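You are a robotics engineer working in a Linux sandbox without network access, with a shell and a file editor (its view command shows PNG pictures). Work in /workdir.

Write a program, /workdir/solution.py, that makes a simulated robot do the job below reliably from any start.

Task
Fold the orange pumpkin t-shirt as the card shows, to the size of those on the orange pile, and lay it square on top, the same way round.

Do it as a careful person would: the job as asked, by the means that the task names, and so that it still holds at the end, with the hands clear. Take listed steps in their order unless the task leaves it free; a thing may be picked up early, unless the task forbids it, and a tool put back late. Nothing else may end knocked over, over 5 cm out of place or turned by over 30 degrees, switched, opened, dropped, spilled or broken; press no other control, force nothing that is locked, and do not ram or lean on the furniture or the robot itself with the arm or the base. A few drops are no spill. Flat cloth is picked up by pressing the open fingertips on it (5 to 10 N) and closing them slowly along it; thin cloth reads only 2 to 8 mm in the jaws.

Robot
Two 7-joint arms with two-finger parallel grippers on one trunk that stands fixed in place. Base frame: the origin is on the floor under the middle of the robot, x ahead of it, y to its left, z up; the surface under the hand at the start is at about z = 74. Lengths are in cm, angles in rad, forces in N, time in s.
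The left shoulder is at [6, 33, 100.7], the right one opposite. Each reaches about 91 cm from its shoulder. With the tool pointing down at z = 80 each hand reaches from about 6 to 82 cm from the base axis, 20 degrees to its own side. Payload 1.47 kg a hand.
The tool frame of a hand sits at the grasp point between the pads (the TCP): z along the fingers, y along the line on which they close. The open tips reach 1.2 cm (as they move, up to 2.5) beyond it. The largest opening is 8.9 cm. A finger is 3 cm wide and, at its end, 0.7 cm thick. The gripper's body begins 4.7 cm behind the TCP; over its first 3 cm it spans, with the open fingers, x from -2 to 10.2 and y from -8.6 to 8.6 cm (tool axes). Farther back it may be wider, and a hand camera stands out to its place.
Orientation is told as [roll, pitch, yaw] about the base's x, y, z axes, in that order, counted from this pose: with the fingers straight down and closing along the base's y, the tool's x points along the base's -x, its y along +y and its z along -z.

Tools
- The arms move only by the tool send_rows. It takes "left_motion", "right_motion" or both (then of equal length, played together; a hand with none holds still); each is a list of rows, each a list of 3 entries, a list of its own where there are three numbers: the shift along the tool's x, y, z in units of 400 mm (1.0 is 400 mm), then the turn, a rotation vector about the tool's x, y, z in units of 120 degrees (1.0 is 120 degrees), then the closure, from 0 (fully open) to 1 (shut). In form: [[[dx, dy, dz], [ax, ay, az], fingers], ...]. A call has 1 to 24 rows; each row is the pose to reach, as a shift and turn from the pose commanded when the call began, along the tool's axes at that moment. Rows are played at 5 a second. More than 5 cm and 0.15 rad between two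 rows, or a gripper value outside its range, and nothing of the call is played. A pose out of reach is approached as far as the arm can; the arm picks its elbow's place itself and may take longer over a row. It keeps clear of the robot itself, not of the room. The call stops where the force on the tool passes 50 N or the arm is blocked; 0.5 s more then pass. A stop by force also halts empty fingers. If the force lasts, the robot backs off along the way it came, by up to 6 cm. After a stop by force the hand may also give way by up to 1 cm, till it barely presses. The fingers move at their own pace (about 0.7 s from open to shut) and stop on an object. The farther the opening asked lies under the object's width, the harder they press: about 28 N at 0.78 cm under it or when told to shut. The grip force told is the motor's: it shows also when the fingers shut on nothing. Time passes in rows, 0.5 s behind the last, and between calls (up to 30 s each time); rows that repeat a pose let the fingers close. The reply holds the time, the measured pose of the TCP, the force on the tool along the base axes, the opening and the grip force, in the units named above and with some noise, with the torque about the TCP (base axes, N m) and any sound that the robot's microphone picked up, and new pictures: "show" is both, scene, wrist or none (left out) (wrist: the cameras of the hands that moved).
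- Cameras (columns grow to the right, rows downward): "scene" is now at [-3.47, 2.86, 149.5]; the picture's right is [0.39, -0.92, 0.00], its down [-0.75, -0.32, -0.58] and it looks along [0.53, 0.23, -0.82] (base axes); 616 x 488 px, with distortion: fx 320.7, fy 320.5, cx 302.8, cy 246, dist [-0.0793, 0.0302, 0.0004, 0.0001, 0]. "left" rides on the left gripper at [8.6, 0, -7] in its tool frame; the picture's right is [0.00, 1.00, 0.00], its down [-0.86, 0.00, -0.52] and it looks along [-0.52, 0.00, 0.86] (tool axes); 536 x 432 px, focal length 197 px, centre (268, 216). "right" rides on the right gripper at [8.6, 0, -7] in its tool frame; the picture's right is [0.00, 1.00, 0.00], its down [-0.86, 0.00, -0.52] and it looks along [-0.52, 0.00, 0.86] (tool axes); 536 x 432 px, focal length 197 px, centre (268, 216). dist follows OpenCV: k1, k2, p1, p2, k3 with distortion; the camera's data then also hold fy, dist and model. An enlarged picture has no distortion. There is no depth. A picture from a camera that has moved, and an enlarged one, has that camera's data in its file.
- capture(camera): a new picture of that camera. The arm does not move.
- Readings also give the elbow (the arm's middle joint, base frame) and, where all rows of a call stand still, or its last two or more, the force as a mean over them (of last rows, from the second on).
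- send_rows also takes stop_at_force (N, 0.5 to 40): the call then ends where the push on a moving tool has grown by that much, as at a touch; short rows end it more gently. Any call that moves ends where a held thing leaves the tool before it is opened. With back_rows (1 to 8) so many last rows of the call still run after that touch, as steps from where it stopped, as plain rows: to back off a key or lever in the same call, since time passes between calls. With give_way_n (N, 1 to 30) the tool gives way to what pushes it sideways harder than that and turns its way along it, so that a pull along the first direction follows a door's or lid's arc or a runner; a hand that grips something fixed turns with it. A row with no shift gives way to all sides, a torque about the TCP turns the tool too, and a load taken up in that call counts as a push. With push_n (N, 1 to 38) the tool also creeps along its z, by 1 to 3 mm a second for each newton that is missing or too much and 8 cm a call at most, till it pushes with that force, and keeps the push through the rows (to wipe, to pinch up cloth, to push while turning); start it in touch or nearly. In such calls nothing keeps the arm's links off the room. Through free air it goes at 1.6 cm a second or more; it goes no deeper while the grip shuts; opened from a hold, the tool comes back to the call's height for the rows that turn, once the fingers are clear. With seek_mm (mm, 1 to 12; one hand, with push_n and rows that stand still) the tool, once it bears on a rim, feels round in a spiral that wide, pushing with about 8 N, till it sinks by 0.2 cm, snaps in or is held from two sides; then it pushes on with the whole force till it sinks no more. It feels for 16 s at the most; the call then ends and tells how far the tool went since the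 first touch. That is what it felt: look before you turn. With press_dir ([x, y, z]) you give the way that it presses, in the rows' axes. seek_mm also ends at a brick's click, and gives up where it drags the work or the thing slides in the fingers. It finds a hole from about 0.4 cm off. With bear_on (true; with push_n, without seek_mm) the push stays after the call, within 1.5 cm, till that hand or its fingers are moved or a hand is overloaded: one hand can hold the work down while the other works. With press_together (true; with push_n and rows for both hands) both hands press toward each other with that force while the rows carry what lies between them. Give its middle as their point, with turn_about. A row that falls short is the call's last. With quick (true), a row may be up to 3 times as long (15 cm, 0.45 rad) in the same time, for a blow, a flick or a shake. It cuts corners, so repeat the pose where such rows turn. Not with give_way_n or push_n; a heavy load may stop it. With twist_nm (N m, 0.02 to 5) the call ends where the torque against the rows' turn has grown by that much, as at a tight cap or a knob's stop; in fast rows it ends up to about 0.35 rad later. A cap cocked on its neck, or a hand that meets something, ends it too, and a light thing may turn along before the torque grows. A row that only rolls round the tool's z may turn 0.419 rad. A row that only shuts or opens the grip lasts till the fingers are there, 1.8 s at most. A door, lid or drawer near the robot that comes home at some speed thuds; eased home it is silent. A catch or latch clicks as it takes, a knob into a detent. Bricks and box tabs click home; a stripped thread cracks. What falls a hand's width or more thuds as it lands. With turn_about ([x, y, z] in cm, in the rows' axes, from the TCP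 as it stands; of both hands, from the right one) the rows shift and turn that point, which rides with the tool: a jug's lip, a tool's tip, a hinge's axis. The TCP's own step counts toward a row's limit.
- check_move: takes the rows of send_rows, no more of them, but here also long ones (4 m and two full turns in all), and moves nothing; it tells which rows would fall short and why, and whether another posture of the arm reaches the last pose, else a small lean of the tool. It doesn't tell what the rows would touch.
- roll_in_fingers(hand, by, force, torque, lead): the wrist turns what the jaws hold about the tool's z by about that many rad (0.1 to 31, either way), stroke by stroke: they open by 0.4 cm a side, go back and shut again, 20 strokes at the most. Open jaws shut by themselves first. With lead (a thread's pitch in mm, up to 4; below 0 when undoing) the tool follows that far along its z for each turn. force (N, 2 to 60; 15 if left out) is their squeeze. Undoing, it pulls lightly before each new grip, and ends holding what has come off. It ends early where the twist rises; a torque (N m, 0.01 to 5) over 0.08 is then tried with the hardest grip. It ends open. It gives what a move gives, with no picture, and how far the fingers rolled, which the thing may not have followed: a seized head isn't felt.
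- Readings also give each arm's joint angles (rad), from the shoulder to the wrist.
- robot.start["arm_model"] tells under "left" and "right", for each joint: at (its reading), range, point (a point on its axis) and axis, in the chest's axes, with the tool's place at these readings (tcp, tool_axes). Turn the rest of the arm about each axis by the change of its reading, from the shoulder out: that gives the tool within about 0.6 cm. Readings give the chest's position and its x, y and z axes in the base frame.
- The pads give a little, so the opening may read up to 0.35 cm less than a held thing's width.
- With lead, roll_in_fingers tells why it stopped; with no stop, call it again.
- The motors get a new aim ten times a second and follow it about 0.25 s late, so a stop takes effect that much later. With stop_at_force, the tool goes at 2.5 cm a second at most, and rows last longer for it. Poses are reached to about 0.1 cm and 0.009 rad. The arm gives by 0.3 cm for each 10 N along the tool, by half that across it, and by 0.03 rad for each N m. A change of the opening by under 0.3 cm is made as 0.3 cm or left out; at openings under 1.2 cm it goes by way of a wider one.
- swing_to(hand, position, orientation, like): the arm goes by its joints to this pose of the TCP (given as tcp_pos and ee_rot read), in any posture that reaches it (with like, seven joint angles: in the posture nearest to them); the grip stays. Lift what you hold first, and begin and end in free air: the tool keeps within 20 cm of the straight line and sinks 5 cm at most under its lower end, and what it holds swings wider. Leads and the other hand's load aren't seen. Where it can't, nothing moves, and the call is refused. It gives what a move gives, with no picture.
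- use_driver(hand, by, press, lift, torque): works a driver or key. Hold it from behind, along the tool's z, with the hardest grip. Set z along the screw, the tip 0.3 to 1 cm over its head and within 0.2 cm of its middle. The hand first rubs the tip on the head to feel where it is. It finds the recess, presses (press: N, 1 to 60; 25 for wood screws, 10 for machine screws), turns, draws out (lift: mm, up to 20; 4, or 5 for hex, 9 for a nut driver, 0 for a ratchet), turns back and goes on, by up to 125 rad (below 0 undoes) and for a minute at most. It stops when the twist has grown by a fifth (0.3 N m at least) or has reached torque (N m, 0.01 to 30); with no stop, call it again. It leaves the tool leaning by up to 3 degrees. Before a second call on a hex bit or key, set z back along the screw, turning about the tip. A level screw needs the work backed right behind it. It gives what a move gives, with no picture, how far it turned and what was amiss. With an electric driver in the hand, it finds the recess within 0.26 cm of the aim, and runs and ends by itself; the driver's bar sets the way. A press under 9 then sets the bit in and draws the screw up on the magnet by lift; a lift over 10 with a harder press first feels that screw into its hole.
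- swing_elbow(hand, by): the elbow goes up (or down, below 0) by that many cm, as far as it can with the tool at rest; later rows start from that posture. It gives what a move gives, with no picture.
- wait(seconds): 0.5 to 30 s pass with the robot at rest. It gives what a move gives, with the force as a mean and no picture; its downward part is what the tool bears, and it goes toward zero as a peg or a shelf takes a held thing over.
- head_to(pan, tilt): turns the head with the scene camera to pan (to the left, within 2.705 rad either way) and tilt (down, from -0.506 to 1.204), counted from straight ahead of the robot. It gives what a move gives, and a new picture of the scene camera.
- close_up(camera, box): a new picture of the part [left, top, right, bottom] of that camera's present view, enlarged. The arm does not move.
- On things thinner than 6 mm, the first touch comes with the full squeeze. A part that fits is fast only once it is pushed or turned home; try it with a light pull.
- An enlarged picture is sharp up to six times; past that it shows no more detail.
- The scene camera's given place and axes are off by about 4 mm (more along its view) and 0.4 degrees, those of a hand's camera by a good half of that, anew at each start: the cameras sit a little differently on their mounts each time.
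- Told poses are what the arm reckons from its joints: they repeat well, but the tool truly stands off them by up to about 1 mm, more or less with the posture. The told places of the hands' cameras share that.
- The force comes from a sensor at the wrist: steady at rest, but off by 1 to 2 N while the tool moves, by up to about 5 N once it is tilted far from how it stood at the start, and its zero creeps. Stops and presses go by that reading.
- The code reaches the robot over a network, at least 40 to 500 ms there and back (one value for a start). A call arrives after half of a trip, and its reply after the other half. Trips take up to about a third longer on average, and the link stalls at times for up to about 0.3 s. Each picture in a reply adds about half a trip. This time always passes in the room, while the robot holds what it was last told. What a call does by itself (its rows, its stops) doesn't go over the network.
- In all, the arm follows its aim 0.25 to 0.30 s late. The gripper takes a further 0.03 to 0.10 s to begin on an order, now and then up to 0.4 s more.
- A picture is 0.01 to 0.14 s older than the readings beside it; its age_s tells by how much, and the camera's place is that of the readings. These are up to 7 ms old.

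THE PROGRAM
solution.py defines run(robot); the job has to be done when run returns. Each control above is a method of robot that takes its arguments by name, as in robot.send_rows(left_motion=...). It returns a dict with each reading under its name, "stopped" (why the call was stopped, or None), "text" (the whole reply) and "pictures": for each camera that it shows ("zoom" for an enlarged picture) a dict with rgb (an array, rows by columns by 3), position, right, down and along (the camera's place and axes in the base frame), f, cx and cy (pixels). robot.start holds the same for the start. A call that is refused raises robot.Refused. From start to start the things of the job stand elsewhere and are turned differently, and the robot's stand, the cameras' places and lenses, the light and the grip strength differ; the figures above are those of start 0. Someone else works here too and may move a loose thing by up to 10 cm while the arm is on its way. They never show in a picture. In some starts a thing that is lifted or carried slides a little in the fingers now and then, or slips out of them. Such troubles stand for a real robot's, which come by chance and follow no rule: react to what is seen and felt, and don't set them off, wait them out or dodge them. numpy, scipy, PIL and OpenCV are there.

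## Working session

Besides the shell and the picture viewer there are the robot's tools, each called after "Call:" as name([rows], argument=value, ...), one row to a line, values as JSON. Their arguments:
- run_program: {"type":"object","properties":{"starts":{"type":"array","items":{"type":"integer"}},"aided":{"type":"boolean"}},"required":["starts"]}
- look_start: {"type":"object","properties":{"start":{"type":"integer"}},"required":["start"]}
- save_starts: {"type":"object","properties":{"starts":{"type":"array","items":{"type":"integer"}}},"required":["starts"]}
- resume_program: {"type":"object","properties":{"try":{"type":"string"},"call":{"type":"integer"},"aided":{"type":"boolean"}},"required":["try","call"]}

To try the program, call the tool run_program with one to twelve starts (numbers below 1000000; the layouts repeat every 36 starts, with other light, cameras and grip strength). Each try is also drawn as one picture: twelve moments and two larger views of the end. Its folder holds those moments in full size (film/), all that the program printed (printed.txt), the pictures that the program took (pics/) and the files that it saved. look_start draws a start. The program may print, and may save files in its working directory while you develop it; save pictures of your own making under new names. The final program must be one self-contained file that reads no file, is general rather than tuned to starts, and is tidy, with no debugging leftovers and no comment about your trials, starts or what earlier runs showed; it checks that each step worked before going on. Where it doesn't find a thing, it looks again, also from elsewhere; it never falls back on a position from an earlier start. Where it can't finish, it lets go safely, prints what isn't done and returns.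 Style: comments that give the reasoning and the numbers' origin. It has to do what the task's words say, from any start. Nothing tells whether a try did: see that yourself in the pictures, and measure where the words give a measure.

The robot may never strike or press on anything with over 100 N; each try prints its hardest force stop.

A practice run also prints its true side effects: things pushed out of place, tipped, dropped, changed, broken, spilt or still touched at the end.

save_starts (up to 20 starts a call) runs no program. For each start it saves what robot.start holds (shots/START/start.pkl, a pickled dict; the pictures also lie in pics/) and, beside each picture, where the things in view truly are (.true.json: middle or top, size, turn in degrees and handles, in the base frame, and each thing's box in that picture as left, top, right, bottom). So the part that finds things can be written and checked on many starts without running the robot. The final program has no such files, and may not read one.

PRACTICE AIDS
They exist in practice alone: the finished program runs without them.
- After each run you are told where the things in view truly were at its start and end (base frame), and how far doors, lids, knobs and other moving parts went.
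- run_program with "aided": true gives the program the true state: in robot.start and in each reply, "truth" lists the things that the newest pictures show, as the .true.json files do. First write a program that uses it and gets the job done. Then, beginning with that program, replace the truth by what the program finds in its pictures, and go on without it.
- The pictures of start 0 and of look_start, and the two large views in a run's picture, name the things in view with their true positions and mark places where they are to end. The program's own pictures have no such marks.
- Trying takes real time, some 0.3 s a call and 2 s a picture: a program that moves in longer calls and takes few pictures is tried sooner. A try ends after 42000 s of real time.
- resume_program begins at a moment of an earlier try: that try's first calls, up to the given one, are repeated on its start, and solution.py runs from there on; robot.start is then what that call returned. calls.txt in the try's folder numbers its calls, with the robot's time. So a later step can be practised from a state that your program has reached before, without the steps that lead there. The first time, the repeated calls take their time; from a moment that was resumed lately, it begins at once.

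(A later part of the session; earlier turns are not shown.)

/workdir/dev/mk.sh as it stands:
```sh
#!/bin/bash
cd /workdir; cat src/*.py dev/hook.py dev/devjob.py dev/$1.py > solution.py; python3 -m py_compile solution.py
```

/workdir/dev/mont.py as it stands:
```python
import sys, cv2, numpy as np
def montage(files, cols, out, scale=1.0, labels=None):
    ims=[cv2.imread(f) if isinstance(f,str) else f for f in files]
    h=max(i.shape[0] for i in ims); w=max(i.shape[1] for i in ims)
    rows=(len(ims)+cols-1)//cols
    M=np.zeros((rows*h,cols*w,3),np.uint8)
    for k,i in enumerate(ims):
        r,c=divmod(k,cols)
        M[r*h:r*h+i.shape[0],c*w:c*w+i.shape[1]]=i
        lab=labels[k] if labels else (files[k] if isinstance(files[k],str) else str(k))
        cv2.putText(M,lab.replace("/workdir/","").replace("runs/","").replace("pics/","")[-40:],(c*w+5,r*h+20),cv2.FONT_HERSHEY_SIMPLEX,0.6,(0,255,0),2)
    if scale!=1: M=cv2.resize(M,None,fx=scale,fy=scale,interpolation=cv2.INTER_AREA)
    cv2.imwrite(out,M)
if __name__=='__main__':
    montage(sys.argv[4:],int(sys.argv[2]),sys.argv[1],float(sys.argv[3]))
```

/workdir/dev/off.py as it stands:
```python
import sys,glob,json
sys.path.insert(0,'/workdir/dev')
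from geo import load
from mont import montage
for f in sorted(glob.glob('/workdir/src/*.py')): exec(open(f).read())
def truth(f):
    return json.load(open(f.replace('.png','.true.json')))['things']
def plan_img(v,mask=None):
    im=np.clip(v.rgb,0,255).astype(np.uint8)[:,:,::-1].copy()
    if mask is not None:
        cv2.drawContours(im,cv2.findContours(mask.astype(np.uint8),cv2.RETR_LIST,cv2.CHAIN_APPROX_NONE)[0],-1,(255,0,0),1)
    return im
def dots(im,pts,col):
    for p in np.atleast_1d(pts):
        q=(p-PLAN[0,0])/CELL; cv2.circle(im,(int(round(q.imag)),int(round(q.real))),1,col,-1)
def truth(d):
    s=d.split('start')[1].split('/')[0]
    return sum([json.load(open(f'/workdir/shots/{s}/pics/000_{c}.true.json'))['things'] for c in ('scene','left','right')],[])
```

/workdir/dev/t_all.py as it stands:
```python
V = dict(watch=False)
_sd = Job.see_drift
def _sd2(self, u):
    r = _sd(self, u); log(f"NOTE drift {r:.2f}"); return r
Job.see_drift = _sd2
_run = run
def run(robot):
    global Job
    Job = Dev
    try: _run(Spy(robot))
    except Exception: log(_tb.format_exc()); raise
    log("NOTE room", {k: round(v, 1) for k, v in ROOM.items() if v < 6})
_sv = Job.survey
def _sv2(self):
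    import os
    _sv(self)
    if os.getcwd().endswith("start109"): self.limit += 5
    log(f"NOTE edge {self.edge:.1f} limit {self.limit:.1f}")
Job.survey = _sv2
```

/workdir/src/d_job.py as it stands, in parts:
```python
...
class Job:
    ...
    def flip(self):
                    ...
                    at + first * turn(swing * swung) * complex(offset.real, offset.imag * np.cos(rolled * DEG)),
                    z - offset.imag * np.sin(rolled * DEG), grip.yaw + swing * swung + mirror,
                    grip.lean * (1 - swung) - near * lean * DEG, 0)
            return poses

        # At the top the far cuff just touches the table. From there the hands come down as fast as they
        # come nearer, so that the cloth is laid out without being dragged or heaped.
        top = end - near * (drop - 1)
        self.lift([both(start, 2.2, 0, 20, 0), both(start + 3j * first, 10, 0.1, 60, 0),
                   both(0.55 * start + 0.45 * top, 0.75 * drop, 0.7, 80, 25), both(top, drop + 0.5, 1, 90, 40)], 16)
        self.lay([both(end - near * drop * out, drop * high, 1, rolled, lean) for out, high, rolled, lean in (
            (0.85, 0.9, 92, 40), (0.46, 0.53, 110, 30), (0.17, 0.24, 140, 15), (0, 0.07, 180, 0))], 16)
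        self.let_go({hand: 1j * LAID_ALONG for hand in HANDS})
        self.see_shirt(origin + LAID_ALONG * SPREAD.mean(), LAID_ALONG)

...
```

```bash
cd /workdir; sed -i "s/10, 0.1, 60, 0)/10, 0.1, 60, 15)/" src/d_job.py; sed -i 's/endswith("start109")/endswith("start101")/' dev/t_all.py; dev/mk.sh t_all; cat dev/hook.py dev/devjob.py | head -120; cat dev/sum.sh
```

```text
# ---- dev hooks
import time as _time, traceback as _tb
_T0 = _time.time()
_LOG = open("log.txt", "w")
def log(*a):
    print(*a, file=_LOG, flush=True)
def c1(z):
    return f"({z.real:.1f},{z.imag:.1f})"
class Spy:
    def __init__(s, robot):
        s._r = robot; s.start = robot.start; s.Refused = robot.Refused; s.n = 0; s.told = None; s.truth = robot.start.get("truth")
    def __getattr__(s, name):
        def call(**kw):
            s.n += 1
            who = [f.name for f in _tb.extract_stack() if f.filename.endswith("solution.py") and f.name not in ("call", "send", "move", "run", "order", "next_step", "fold_and_lay", "follow", "travel")]
            try:
                r = getattr(s._r, name)(**kw)
            except s.Refused as e:
                log(s.n, name, who, "REFUSED", e); raise
            line = f"{s.n} {name} {'/'.join(who)} t={r.get('clock')} w={_time.time()-_T0:.0f}"
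            if r.get("stopped"): line += " STOP " + r["stopped"]
            if "left_tcp_pos" in r:
                for h in HANDS:
                    if name == "send_rows" and h + "_motion" not in kw: continue
                    line += f"\n     {h[0]} {np.round(r[h+'_tcp_pos'],1).tolist()} F{r[h+'_force']} g{r[h+'_finger_gap']} q{np.round(r[h+'_joint angles'],2).tolist()}"
                extra = [l for l in r["text"].split("\n") if l and not l.startswith(("left_", "right_", "left joints", "right joints", "chest", "head", "clock", "truth"))]
                if extra: line += "\n     TEXT " + " | ".join(extra)[:400]
            if r.get("truth") and r.get("pictures"):
                s.truth = r["truth"]
                t = [[x.get(k) for k in ("centre", "top_z", "own_corners", "neck")] if x["name"].startswith("orange pump") else [x["centre"], x["yaw"]] for x in r["truth"] if "t-shirt" in x["name"]]
                if t != s.told: line += f"\n     TRUTH {t}"
                s.told = t
            log(line)
            return r
        return call
def zoom(job, P, size=30, cam="scene"):
    P = np.array(P, float)
    if cam == "scene":
        if not hasattr(job, "scene"): job.scene = job.robot.start.get("pictures", {}).get("scene") or job.robot.capture(camera="scene")["pictures"]["scene"]
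        c = job.scene; W, H = 616, 488
    else:
        p, R = job.arms.pose[cam].frame(); W, H = 536, 432
        c = dict(position=p + R @ [8.6, 0, -7], right=R @ [0, 1, 0], down=R @ [-.856, 0, -.517], along=R @ [-.517, 0, .856], f=197.2, cx=268, cy=216)
    d = P - c["position"]; z = d @ c["along"]
    u = c["cx"] + c["f"] * (d @ c["right"]) / z; v = c["cy"] + c["f"] * (d @ c["down"]) / z
    r = c["f"] * size / 2 / z
    try:
        return job.robot.close_up(camera=cam, box=[int(max(0, u - r * W / H)), int(max(0, v - r)), int(min(W, u + r * W / H)), int(min(H, v + r))])['pictures']['zoom']
    except job.robot.Refused:
        pass
def which(robot):
    """the start number, from the first pose"""
    p = robot.start.get("left_tcp_pos", [0, 0, 0])
    return min(STARTS, key=lambda s: np.linalg.norm(np.subtract(STARTS[s], p)))
STARTS = {0: [39.71, 41.65, 104.35], 1: [42.02, 45.41, 105.11], 2: [33.86, 52.75, 105.34], 3: [39.23, 49.15, 108.24], 4: [39.94, 50.02, 106.93], 5: [40.54, 43.21, 104.3], 6: [39.68, 50.33, 105.16], 7: [44.37, 46.22, 104.1], 8: [36.61, 53.19, 107.75], 9: [39.0, 51.06, 106.58], 10: [36.74, 44.43, 98.96], 11: [36.85, 49.43, 99.84], 12: [40.77, 49.33, 108.21], 13: [34.53, 45.08, 101.79], 14: [40.38, 48.27, 108.21], 15: [34.98, 44.78, 101.9], 16: [38.48, 51.23, 106.82], 17: [45.34, 48.78, 103.5], 18: [39.11, 51.38, 108.17], 19: [42.99, 47.45, 106.89]}
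class Dev(Job):
    def calibrate(self):
        super().calibrate(); t = [x for x in self.robot.truth or [] if x["name"].startswith("orange pump")]
        if t:
            c = t[0]["own_corners"]; hem = complex(c[0][0] + c[1][0], c[0][1] + c[1][1]) / 2
            log(f"NOTE error {self.error:.2f} left {self.shirt.origin - hem:.2f}")
    def see_shirt(self, middle, along, *yaw):
        super().see_shirt(middle, along, *yaw)
        if yaw: return
        s = self.shirt; o = s.outline; m = s.place(s.model.mean())
        log("SEEN", c1(s.origin), f"{np.angle(s.along)/DEG:.1f} off {c1((m-middle)/along)} misfit {s.misfit:.2f} area {area(o):.0f}/{area(s.model):.0f} up {self.face_up} u {o.real.min():.1f}..{o.real.max():.1f} v {o.imag.min():.1f}..{o.imag.max():.1f}", self.top())
        self.keep(s, zoom(self, [m.real, m.imag, 74], 28 if s.model is PACKET else 52, "left"), 1.5 if s.model is PACKET else .8)
    def smooth_stack(self):
        try: super().smooth_stack()
        finally:
            mid = self.pile.origin; ps = []
            for d in (-4j, 4j):
                self.look(mid + d, 0, 36); ps.append(zoom(self, [mid.real, mid.imag, 80], 27, "left"))
            import pickle; pickle.dump((mid, ps), open("s.pkl", "wb"))
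    def tab(self):
        r = super().tab(); log(f"NOTE tab {r[0]:.1f} {r[1]:.2f} collar {self.pile.collar():.1f}"); return r
    def let_go(self, away):
        w = V["watch"] and any(f.name == "fold_side" for f in _tb.extract_stack())
        if not w: return super().let_go(away)
        move = self.arms.move
        def watched(*a, **k):
            self.near(); move(*a, **k)
        self.arms.move = watched
        try: super().let_go(away)
        finally: del self.arms.move
        self.near()
    def near(self):
        self.nn = getattr(self, "nn", 0) + 1
        cv2.imwrite(f"n{self.nn:02d}.png", np.asarray(self.picture()["rgb"])[150:330, 128:408, ::-1])
    def top(self):
        return [t["top_z"] for t in self.robot.truth or [] if t["name"].startswith("orange pump")]
    def see_pile(self, near):
        s = super().see_pile(near); o = s.outline
        log("SEEN PILE", c1(s.origin), f"{np.angle(s.along)/DEG:.1f} off {c1(s.origin-near)} misfit {s.misfit:.2f} u {o.real.min():.1f}..{o.real.max():.1f} v {o.imag.min():.1f}..{o.imag.max():.1f}", self.top())
        if self.laid:
            m = s.origin; self.keep(s, zoom(self, [m.real, m.imag, 79], 29, "left"), 6)
        return s
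    def keep(self, s, p, h):
        if p is None: return
        mid, k = (0j, 16) if s.model is PACKET else (20 + 0j, 8)
        g = (mid.real + (184 - np.arange(368))[:, None] / k) + 1j * ((200 - np.arange(400)) / k)
        W = s.place(g)
        rays = np.dstack([W.real, W.imag, np.full(W.shape, TABLE + h)]) - p['position']; d = rays @ p['along']
        im = cv2.remap(np.asarray(p['rgb']), (p['cx'] - .5 + p['f'] * (rays @ p['right']) / d).astype(np.float32), (p['cy'] - .5 + p['f'] * (rays @ p['down']) / d).astype(np.float32), cv2.INTER_CUBIC)[:, :, ::-1].copy()
        for q in s.model[::3]: cv2.circle(im, (int(200 - q.imag * k), int(184 - (q - mid).real * k)), 1, (255, 0, 0), -1)
        self.kept = getattr(self, "kept", 0) + 1
        cv2.imwrite(f"k{self.kept:02d}.png", im)
_strays = View.strays
def _s(self, o):
    r = _strays(self, o); log(f"strays {r:.2f}"); return r
View.strays = _s
ROOM = {}
_room = room_between
def room_between(p):
    r = _room(p); k = "/".join(f.name for f in _tb.extract_stack(limit=12) if f.name in ("flip", "fold_side", "draw_near", "turn_strip", "fold_hem", "fetch_pile", "turn_onto_pile", "push_pile", "survey", "look", "travel"))
    ROOM[k] = min(ROOM.get(k, 99), float(r)); return r
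#!/bin/bash
# summary of runs
cd /workdir
for d in runs/$1_*; do echo "== $d"; grep -E "SEEN|TEXT|STOP|REFUSED|face up|NOTE|Error" $d/log.txt | grep -vE "^ +TEXT (hardest press[^|]*\| )?stops so far: [0-9]+, the hardest at [0-9]+ N$" | cut -c1-220; grep TRUTH $d/log.txt | tail -1 | cut -c1-260; cat $d/printed.txt; done
```

Call:
run_program(starts=[29,65,101], aided=true)

```text
start 29: the program ran to its end; ended at 438 s after 197 calls; force stops 0; side effects: none; picture: runs/048_start29/film.png
truly, at the start (base frame, cm): orange pumpkin t-shirt middle [63.9, 26.6, 74.2], its own corners (two of the hem, then the upper outer ends) [[43.9, 42.3, 74.2], [42.9, 12.3, 74.2], [73.2, 3.2, 74.3], [74.8, 49.2, 74.3]], the middle of its top edge [81.9, 26.0, 74.2], 100% lying open; fudge bar middle [54.5, -12.5, 75.1], turned -4.0 degrees; folded pumpkin t-shirt middle [57.9, 65.7, 77.0], turned -97.0 degrees; orange treat box left inner wall middle [55.0, -24.2, 74.1], turned to 0.0 degrees (shut 90.0, open 0.0); folded pumpkin t-shirt middle [57.1, 65.0, 75.0], turned -99.0 degrees; orange treat box left wall top middle [55.0, -26.9, 74.1], turned to 0.0 degrees (shut 90.0, open 0.0); orange treat box left front ear middle [47.4, -30.2, 74.1], turned to -0.0 degrees (shut 90.0, open 0.0); orange treat box left outer wall middle [55.0, -29.7, 74.1], turned to -0.0 degrees (shut 90.0, open 0.0)
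truly, at the end (base frame, cm): orange pumpkin t-shirt middle [57.2, 65.5, 79.2], its own corners (two of the hem, then the upper outer ends) [[65.7, 67.8, 78.7], [64.5, 61.4, 78.3], [62.7, 68.9, 79.9], [58.6, 61.5, 79.3]], the middle of its top edge [67.6, 64.0, 78.2], 28% lying open; orange treat box left front ear middle [47.4, -30.2, 74.1], turned to -0.0 degrees (shut 90.0, open 0.0); orange treat box front wall middle [47.3, -41.0, 74.1], turned to 0.0 degrees (shut 90.0, open 0.0); orange treat box left wall top middle [55.0, -26.9, 74.1], turned to 0.0 degrees (shut 90.0, open 0.0); orange treat box left outer wall middle [55.0, -29.7, 74.1], turned to -0.0 degrees (shut 90.0, open 0.0); orange treat box left inner wall middle [55.0, -24.2, 74.1], turned to 0.0 degrees (shut 90.0, open 0.0); folded pumpkin t-shirt middle [58.1, 65.6, 77.0], turned -97.0 degrees; folded pumpkin t-shirt middle [57.4, 65.1, 75.0], turned -100.0 degrees; fudge bar middle [54.5, -12.5, 75.1], turned -4.0 degrees; orange treat box middle [55.0, -41.0, 74.1], turned -90.0 degrees; orange treat box right front ear middle [47.4, -51.8, 74.1], turned to -0.0 degrees (shut 90.0, open 0.0); orange treat box left back ear middle [62.6, -30.2, 74.1], turned to 0.0 degrees (shut 90.0, open 0.0); orange treat box back wall middle [62.7, -41.0, 74.1], turned to -0.0 degrees (shut 90.0, open 0.0); orange treat box right outer wall middle [55.0, -52.3, 74.1], turned to -0.0 degrees (shut 90.0, open 0.0); orange treat box right wall top middle [55.0, -55.1, 74.1], turned to 0.0 degrees (shut 90.0, open 0.0); orange treat box left lid wing middle [70.4, -31.5, 74.1], turned to 0.0 degrees (shut 90.0, open 0.0)
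truly, parts that move: orange treat box left inner wall turns from 90 (shut) to 0 (open) degrees: 0 at the start, 0 to 0 on the way, 0 at the end; orange treat box left wall top turns from 90 (shut) to 0 (open) degrees: 0 at the start, 0 to 0 on the way, 0 at the end; orange treat box left front ear turns from 90 (shut) to 0 (open) degrees: -0 at the start, -0 to -0 on the way, -0 at the end; orange treat box left outer wall turns from 90 (shut) to 0 (open) degrees: -0 at the start, -0 to -0 on the way, -0 at the end; orange treat box left back ear turns from 90 (shut) to 0 (open) degrees: 0 at the start, 0 to 0 on the way, 0 at the end; orange treat box front wall turns from 90 (shut) to 0 (open) degrees: 0 at the start, 0 to 0 on the way, 0 at the end; orange treat box left lid wing turns from 90 (shut) to 0 (open) degrees: 0 at the start, 0 to 0 on the way, 0 at the end; orange treat box back wall turns from 90 (shut) to 0 (open) degrees: -0 at the start, -0 to -0 on the way, -0 at the end
The stack measures 16.4 x 19.0 cm; its edges are within 1.2 cm of the pile's.

start 65: the program ran to its end; ended at 371 s after 196 calls; force stops 0; side effects: none; picture: runs/048_start65/film.png
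truly, at the start (base frame, cm): orange pumpkin t-shirt middle [63.9, 26.6, 74.2], its own corners (two of the hem, then the upper outer ends) [[43.9, 42.3, 74.2], [42.9, 12.2, 74.2], [73.2, 3.2, 74.3], [74.8, 49.2, 74.3]], the middle of its top edge [81.9, 25.9, 74.2], 100% lying open; fudge bar middle [54.5, -12.5, 75.1], turned -4.0 degrees; folded pumpkin t-shirt middle [57.9, 65.7, 77.0], turned -97.0 degrees; folded pumpkin t-shirt middle [57.2, 65.0, 75.0], turned -99.0 degrees; orange treat box left inner wall middle [55.0, -24.2, 74.1], turned to 0.0 degrees (shut 90.0, open 0.0); orange treat box left wall top middle [55.0, -26.9, 74.1], turned to 0.0 degrees (shut 90.0, open 0.0); orange treat box left front ear middle [47.4, -30.3, 74.1], turned to -0.0 degrees (shut 90.0, open 0.0); orange treat box left outer wall middle [55.0, -29.7, 74.1], turned to -0.0 degrees (shut 90.0, open 0.0)
truly, at the end (base frame, cm): orange pumpkin t-shirt middle [56.6, 65.9, 79.3], its own corners (two of the hem, then the upper outer ends) [[64.8, 66.2, 78.4], [62.7, 62.7, 79.0], [62.1, 69.3, 79.6], [57.4, 62.3, 79.9]], the middle of its top edge [67.5, 65.3, 78.2], 29% lying open; orange treat box left front ear middle [47.4, -30.3, 74.1], turned to -0.0 degrees (shut 90.0, open 0.0); orange treat box front wall middle [47.3, -41.0, 74.1], turned to 0.0 degrees (shut 90.0, open 0.0); orange treat box left wall top middle [55.0, -26.9, 74.1], turned to 0.0 degrees (shut 90.0, open 0.0); orange treat box left outer wall middle [55.0, -29.7, 74.1], turned to -0.0 degrees (shut 90.0, open 0.0); orange treat box left inner wall middle [55.0, -24.2, 74.1], turned to 0.0 degrees (shut 90.0, open 0.0); folded pumpkin t-shirt middle [57.9, 65.7, 77.0], turned -97.0 degrees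; folded pumpkin t-shirt middle [57.1, 65.2, 75.0], turned -100.0 degrees; fudge bar middle [54.5, -12.5, 75.1], turned -4.0 degrees; orange treat box middle [55.0, -41.0, 74.1], turned -90.0 degrees; orange treat box right front ear middle [47.4, -51.8, 74.1], turned to -0.0 degrees (shut 90.0, open 0.0); orange treat box left back ear middle [62.6, -30.3, 74.1], turned to 0.0 degrees (shut 90.0, open 0.0); orange treat box back wall middle [62.7, -41.0, 74.1], turned to -0.0 degrees (shut 90.0, open 0.0); orange treat box right outer wall middle [55.0, -52.3, 74.1], turned to -0.0 degrees (shut 90.0, open 0.0); orange treat box right wall top middle [55.0, -55.1, 74.1], turned to 0.0 degrees (shut 90.0, open 0.0); orange treat box left lid wing middle [70.4, -31.6, 74.1], turned to 0.0 degrees (shut 90.0, open 0.0)
truly, parts that move: orange treat box left inner wall turns from 90 (shut) to 0 (open) degrees: 0 at the start, 0 to 0 on the way, 0 at the end; orange treat box left wall top turns from 90 (shut) to 0 (open) degrees: 0 at the start, 0 to 0 on the way, 0 at the end; orange treat box left front ear turns from 90 (shut) to 0 (open) degrees: -0 at the start, -0 to -0 on the way, -0 at the end; orange treat box left outer wall turns from 90 (shut) to 0 (open) degrees: -0 at the start, -0 to -0 on the way, -0 at the end; orange treat box left back ear turns from 90 (shut) to 0 (open) degrees: 0 at the start, 0 to 0 on the way, 0 at the end; orange treat box front wall turns from 90 (shut) to 0 (open) degrees: 0 at the start, 0 to 0 on the way, 0 at the end; orange treat box left lid wing turns from 90 (shut) to 0 (open) degrees: 0 at the start, 0 to 0 on the way, 0 at the end; orange treat box back wall turns from 90 (shut) to 0 (open) degrees: -0 at the start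, -0 to -0 on the way, -0 at the end
The stack measures 17.2 x 19.3 cm; its edges are within 1.4 cm of the pile's.

start 101: the program ran to its end; ended at 360 s after 196 calls; force stops 0; side effects: none; picture: runs/048_start101/film.png
truly, at the start (base frame, cm): orange pumpkin t-shirt middle [63.9, 26.6, 74.2], its own corners (two of the hem, then the upper outer ends) [[43.9, 42.3, 74.2], [42.9, 12.2, 74.2], [73.2, 3.2, 74.3], [74.8, 49.2, 74.3]], the middle of its top edge [81.9, 25.9, 74.2], 100% lying open; fudge bar middle [54.5, -12.5, 75.1], turned -4.0 degrees; folded pumpkin t-shirt middle [57.9, 65.7, 77.0], turned -97.0 degrees; folded pumpkin t-shirt middle [57.2, 65.0, 75.0], turned -99.0 degrees; orange treat box left inner wall middle [55.0, -24.2, 74.1], turned to 0.0 degrees (shut 90.0, open 0.0); orange treat box left wall top middle [55.0, -26.9, 74.1], turned to 0.0 degrees (shut 90.0, open 0.0); orange treat box left front ear middle [47.4, -30.3, 74.1], turned to -0.0 degrees (shut 90.0, open 0.0); orange treat box left outer wall middle [55.0, -29.7, 74.1], turned to -0.0 degrees (shut 90.0, open 0.0); orange treat box left back ear middle [62.6, -30.3, 74.1], turned to 0.0 degrees (shut 90.0, open 0.0)
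truly, at the end (base frame, cm): orange pumpkin t-shirt middle [56.9, 66.1, 79.3], its own corners (two of the hem, then the upper outer ends) [[66.5, 68.1, 78.8], [62.3, 62.5, 78.6], [63.3, 68.2, 79.4], [59.2, 61.8, 80.2]], the middle of its top edge [67.2, 65.5, 78.4], 28% lying open; orange treat box left front ear middle [47.4, -30.3, 74.1], turned to -0.0 degrees (shut 90.0, open 0.0); orange treat box front wall middle [47.3, -41.0, 74.1], turned to 0.0 degrees (shut 90.0, open 0.0); orange treat box left wall top middle [55.0, -26.9, 74.1], turned to 0.0 degrees (shut 90.0, open 0.0); orange treat box left outer wall middle [55.0, -29.7, 74.1], turned to -0.0 degrees (shut 90.0, open 0.0); orange treat box left inner wall middle [55.0, -24.2, 74.1], turned to 0.0 degrees (shut 90.0, open 0.0); folded pumpkin t-shirt middle [58.2, 65.6, 77.0], turned -98.0 degrees; folded pumpkin t-shirt middle [57.4, 65.1, 75.0], turned -101.0 degrees; fudge bar middle [54.5, -12.5, 75.1], turned -4.0 degrees; orange treat box middle [55.0, -41.0, 74.1], turned -90.0 degrees; orange treat box right front ear middle [47.4, -51.8, 74.1], turned to -0.0 degrees (shut 90.0, open 0.0); orange treat box left back ear middle [62.6, -30.3, 74.1], turned to 0.0 degrees (shut 90.0, open 0.0); orange treat box back wall middle [62.7, -41.0, 74.1], turned to -0.0 degrees (shut 90.0, open 0.0); orange treat box right outer wall middle [55.0, -52.3, 74.1], turned to -0.0 degrees (shut 90.0, open 0.0); orange treat box right wall top middle [55.0, -55.1, 74.1], turned to 0.0 degrees (shut 90.0, open 0.0); orange treat box left lid wing middle [70.4, -31.6, 74.1], turned to 0.0 degrees (shut 90.0, open 0.0)
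truly, parts that move: orange treat box left inner wall turns from 90 (shut) to 0 (open) degrees: 0 at the start, 0 to 0 on the way, 0 at the end; orange treat box left wall top turns from 90 (shut) to 0 (open) degrees: 0 at the start, 0 to 0 on the way, 0 at the end; orange treat box left front ear turns from 90 (shut) to 0 (open) degrees: -0 at the start, -0 to -0 on the way, -0 at the end; orange treat box left outer wall turns from 90 (shut) to 0 (open) degrees: -0 at the start, -0 to -0 on the way, -0 at the end; orange treat box left back ear turns from 90 (shut) to 0 (open) degrees: 0 at the start, 0 to 0 on the way, 0 at the end; orange treat box front wall turns from 90 (shut) to 0 (open) degrees: 0 at the start, 0 to 0 on the way, 0 at the end; orange treat box left lid wing turns from 90 (shut) to 0 (open) degrees: 0 at the start, 0 to 0 on the way, 0 at the end; orange treat box back wall turns from 90 (shut) to 0 (open) degrees: -0 at the start, -0 to -0 on the way, -0 at the end
The stack measures 17.0 x 18.7 cm; its edges are within 0.6 cm of the pile's.
```

```bash
cd /workdir; python3 dev/clear.py 3 runs/048_*; grep -h NOTE runs/048_*/log.txt | cut -c1-250; python3 dev/mont.py /tmp/a.png 4 0.9 $(for d in runs/048_*; do ls $d/k01.png $d/k05.png $d/k06.png $d/k08.png; done)
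```

```text
runs/048_start101 {'flip': (2.7, 19)}
runs/048_start29 {'flip': (2.8, 17)}
runs/048_start65 {'flip': (2.6, 17), 'turn_stripL': (2.9, 94)}
NOTE edge 39.6 limit -4.6
NOTE error 0.06+0.13j left -0.04+0.12j
NOTE drift -0.99
NOTE tab 4.4-8.6j 0.02 collar 8.8+0.7j
NOTE tab 4.4-8.7j 0.22 collar 8.9+0.6j
NOTE room {'look/travel': 6.0, 'flip': 0.7, 'flip/travel': 2.7, 'turn_strip': 4.7, 'turn_strip/look/travel': 2.2, 'fold_hem/travel': 5.2, 'fold_hem': 4.8, 'fold_hem/look/travel': 5.1, 'turn_onto_pile/travel': 3.7, 'turn_onto_pile': 3.6}
NOTE edge 39.6 limit -9.8
NOTE error 0.14-0.09j left 0.04-0.01j
NOTE drift -0.53
NOTE tab 4.0+8.0j -0.60 collar 8.9-0.4j
NOTE tab 3.9+8.2j -0.59 collar 9.2-0.1j
NOTE room {'flip': 0.6, 'flip/travel': 2.5, 'turn_strip': 4.3, 'turn_strip/look/travel': 2.4, 'fold_hem/travel': 4.7, 'fold_hem': 4.4, 'fold_hem/look/travel': 4.5, 'turn_onto_pile/travel': 3.7, 'turn_onto_pile': 3.6}
NOTE edge 39.6 limit -10.0
NOTE error 0.41+0.03j left -0.07-0.12j
NOTE drift 0.46
NOTE tab 6.1-8.5j 0.05 collar 8.9+0.4j
NOTE tab 5.9-8.6j 0.07 collar 9.1+0.6j
NOTE room {'look/travel': 6.0, 'flip': 0.7, 'flip/travel': 2.6, 'turn_strip': 4.3, 'turn_strip/look/travel': 2.4, 'fold_hem/travel': 4.5, 'fold_hem': 4.3, 'fold_hem/look/travel': 4.3, 'turn_onto_pile/travel': 3.7, 'turn_onto_pile': 3.6}
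```

View /tmp/a.png

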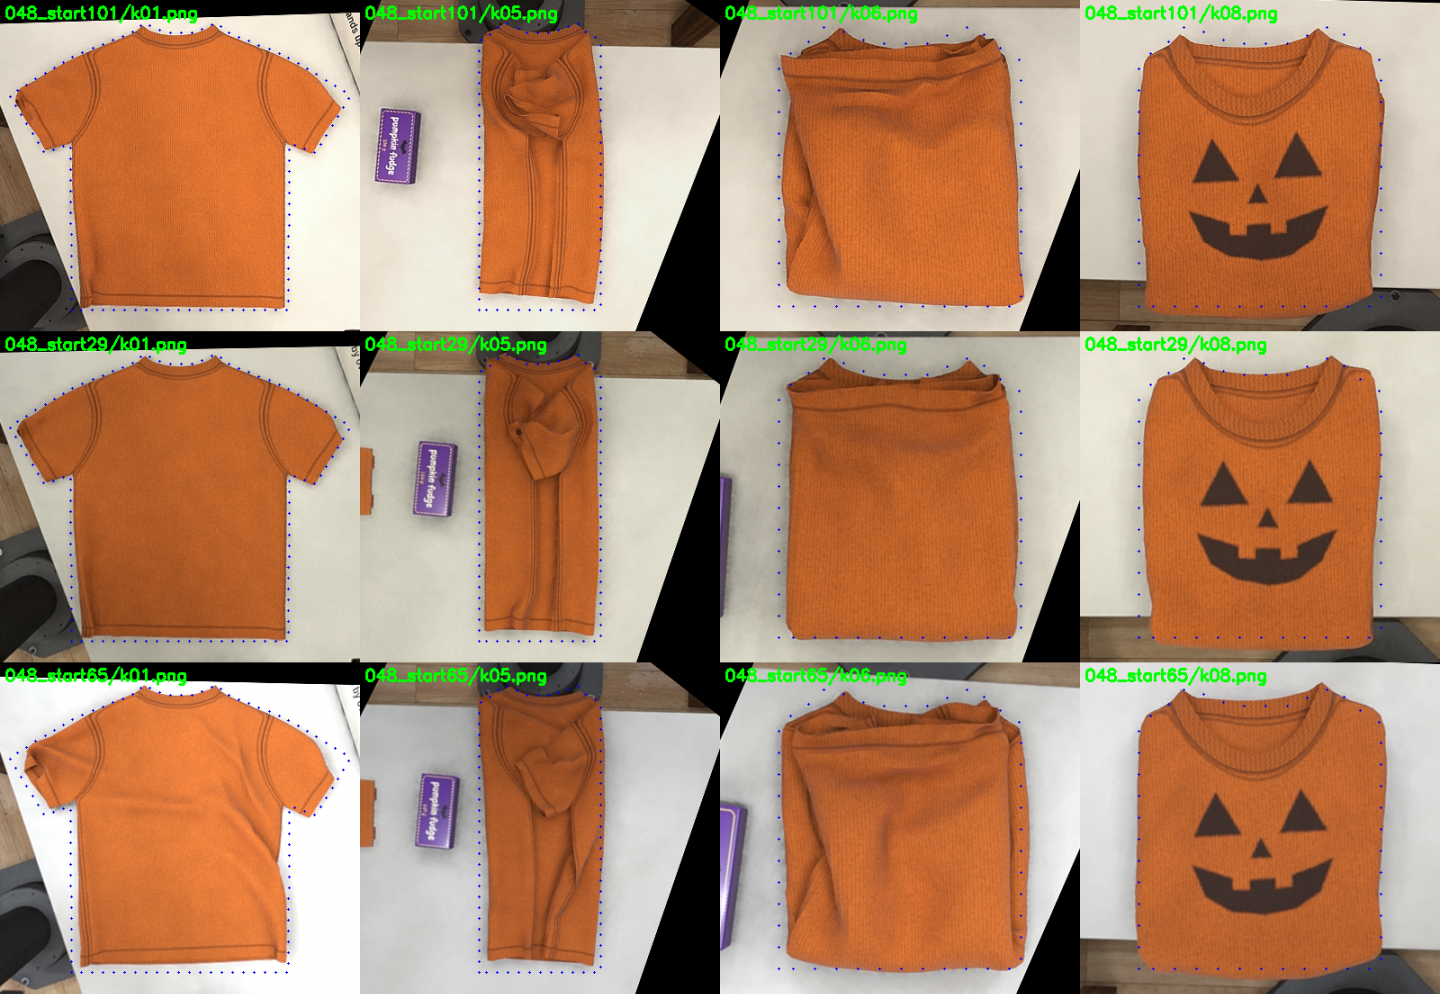

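```bash
cd /workdir; cat src/*.py > solution.py; python3 -m py_compile solution.py; awk 'length>120' solution.py | wc -l; python3 -m pyflakes solution.py 2>&1 | head; cp solution.py dev/final_v3.py; grep -nE "truth|open\(|imwrite|pickle|log\(" solution.py; wc -l solution.py
```

```text
0
python3.13: No module named pyflakes
1003 solution.py
```

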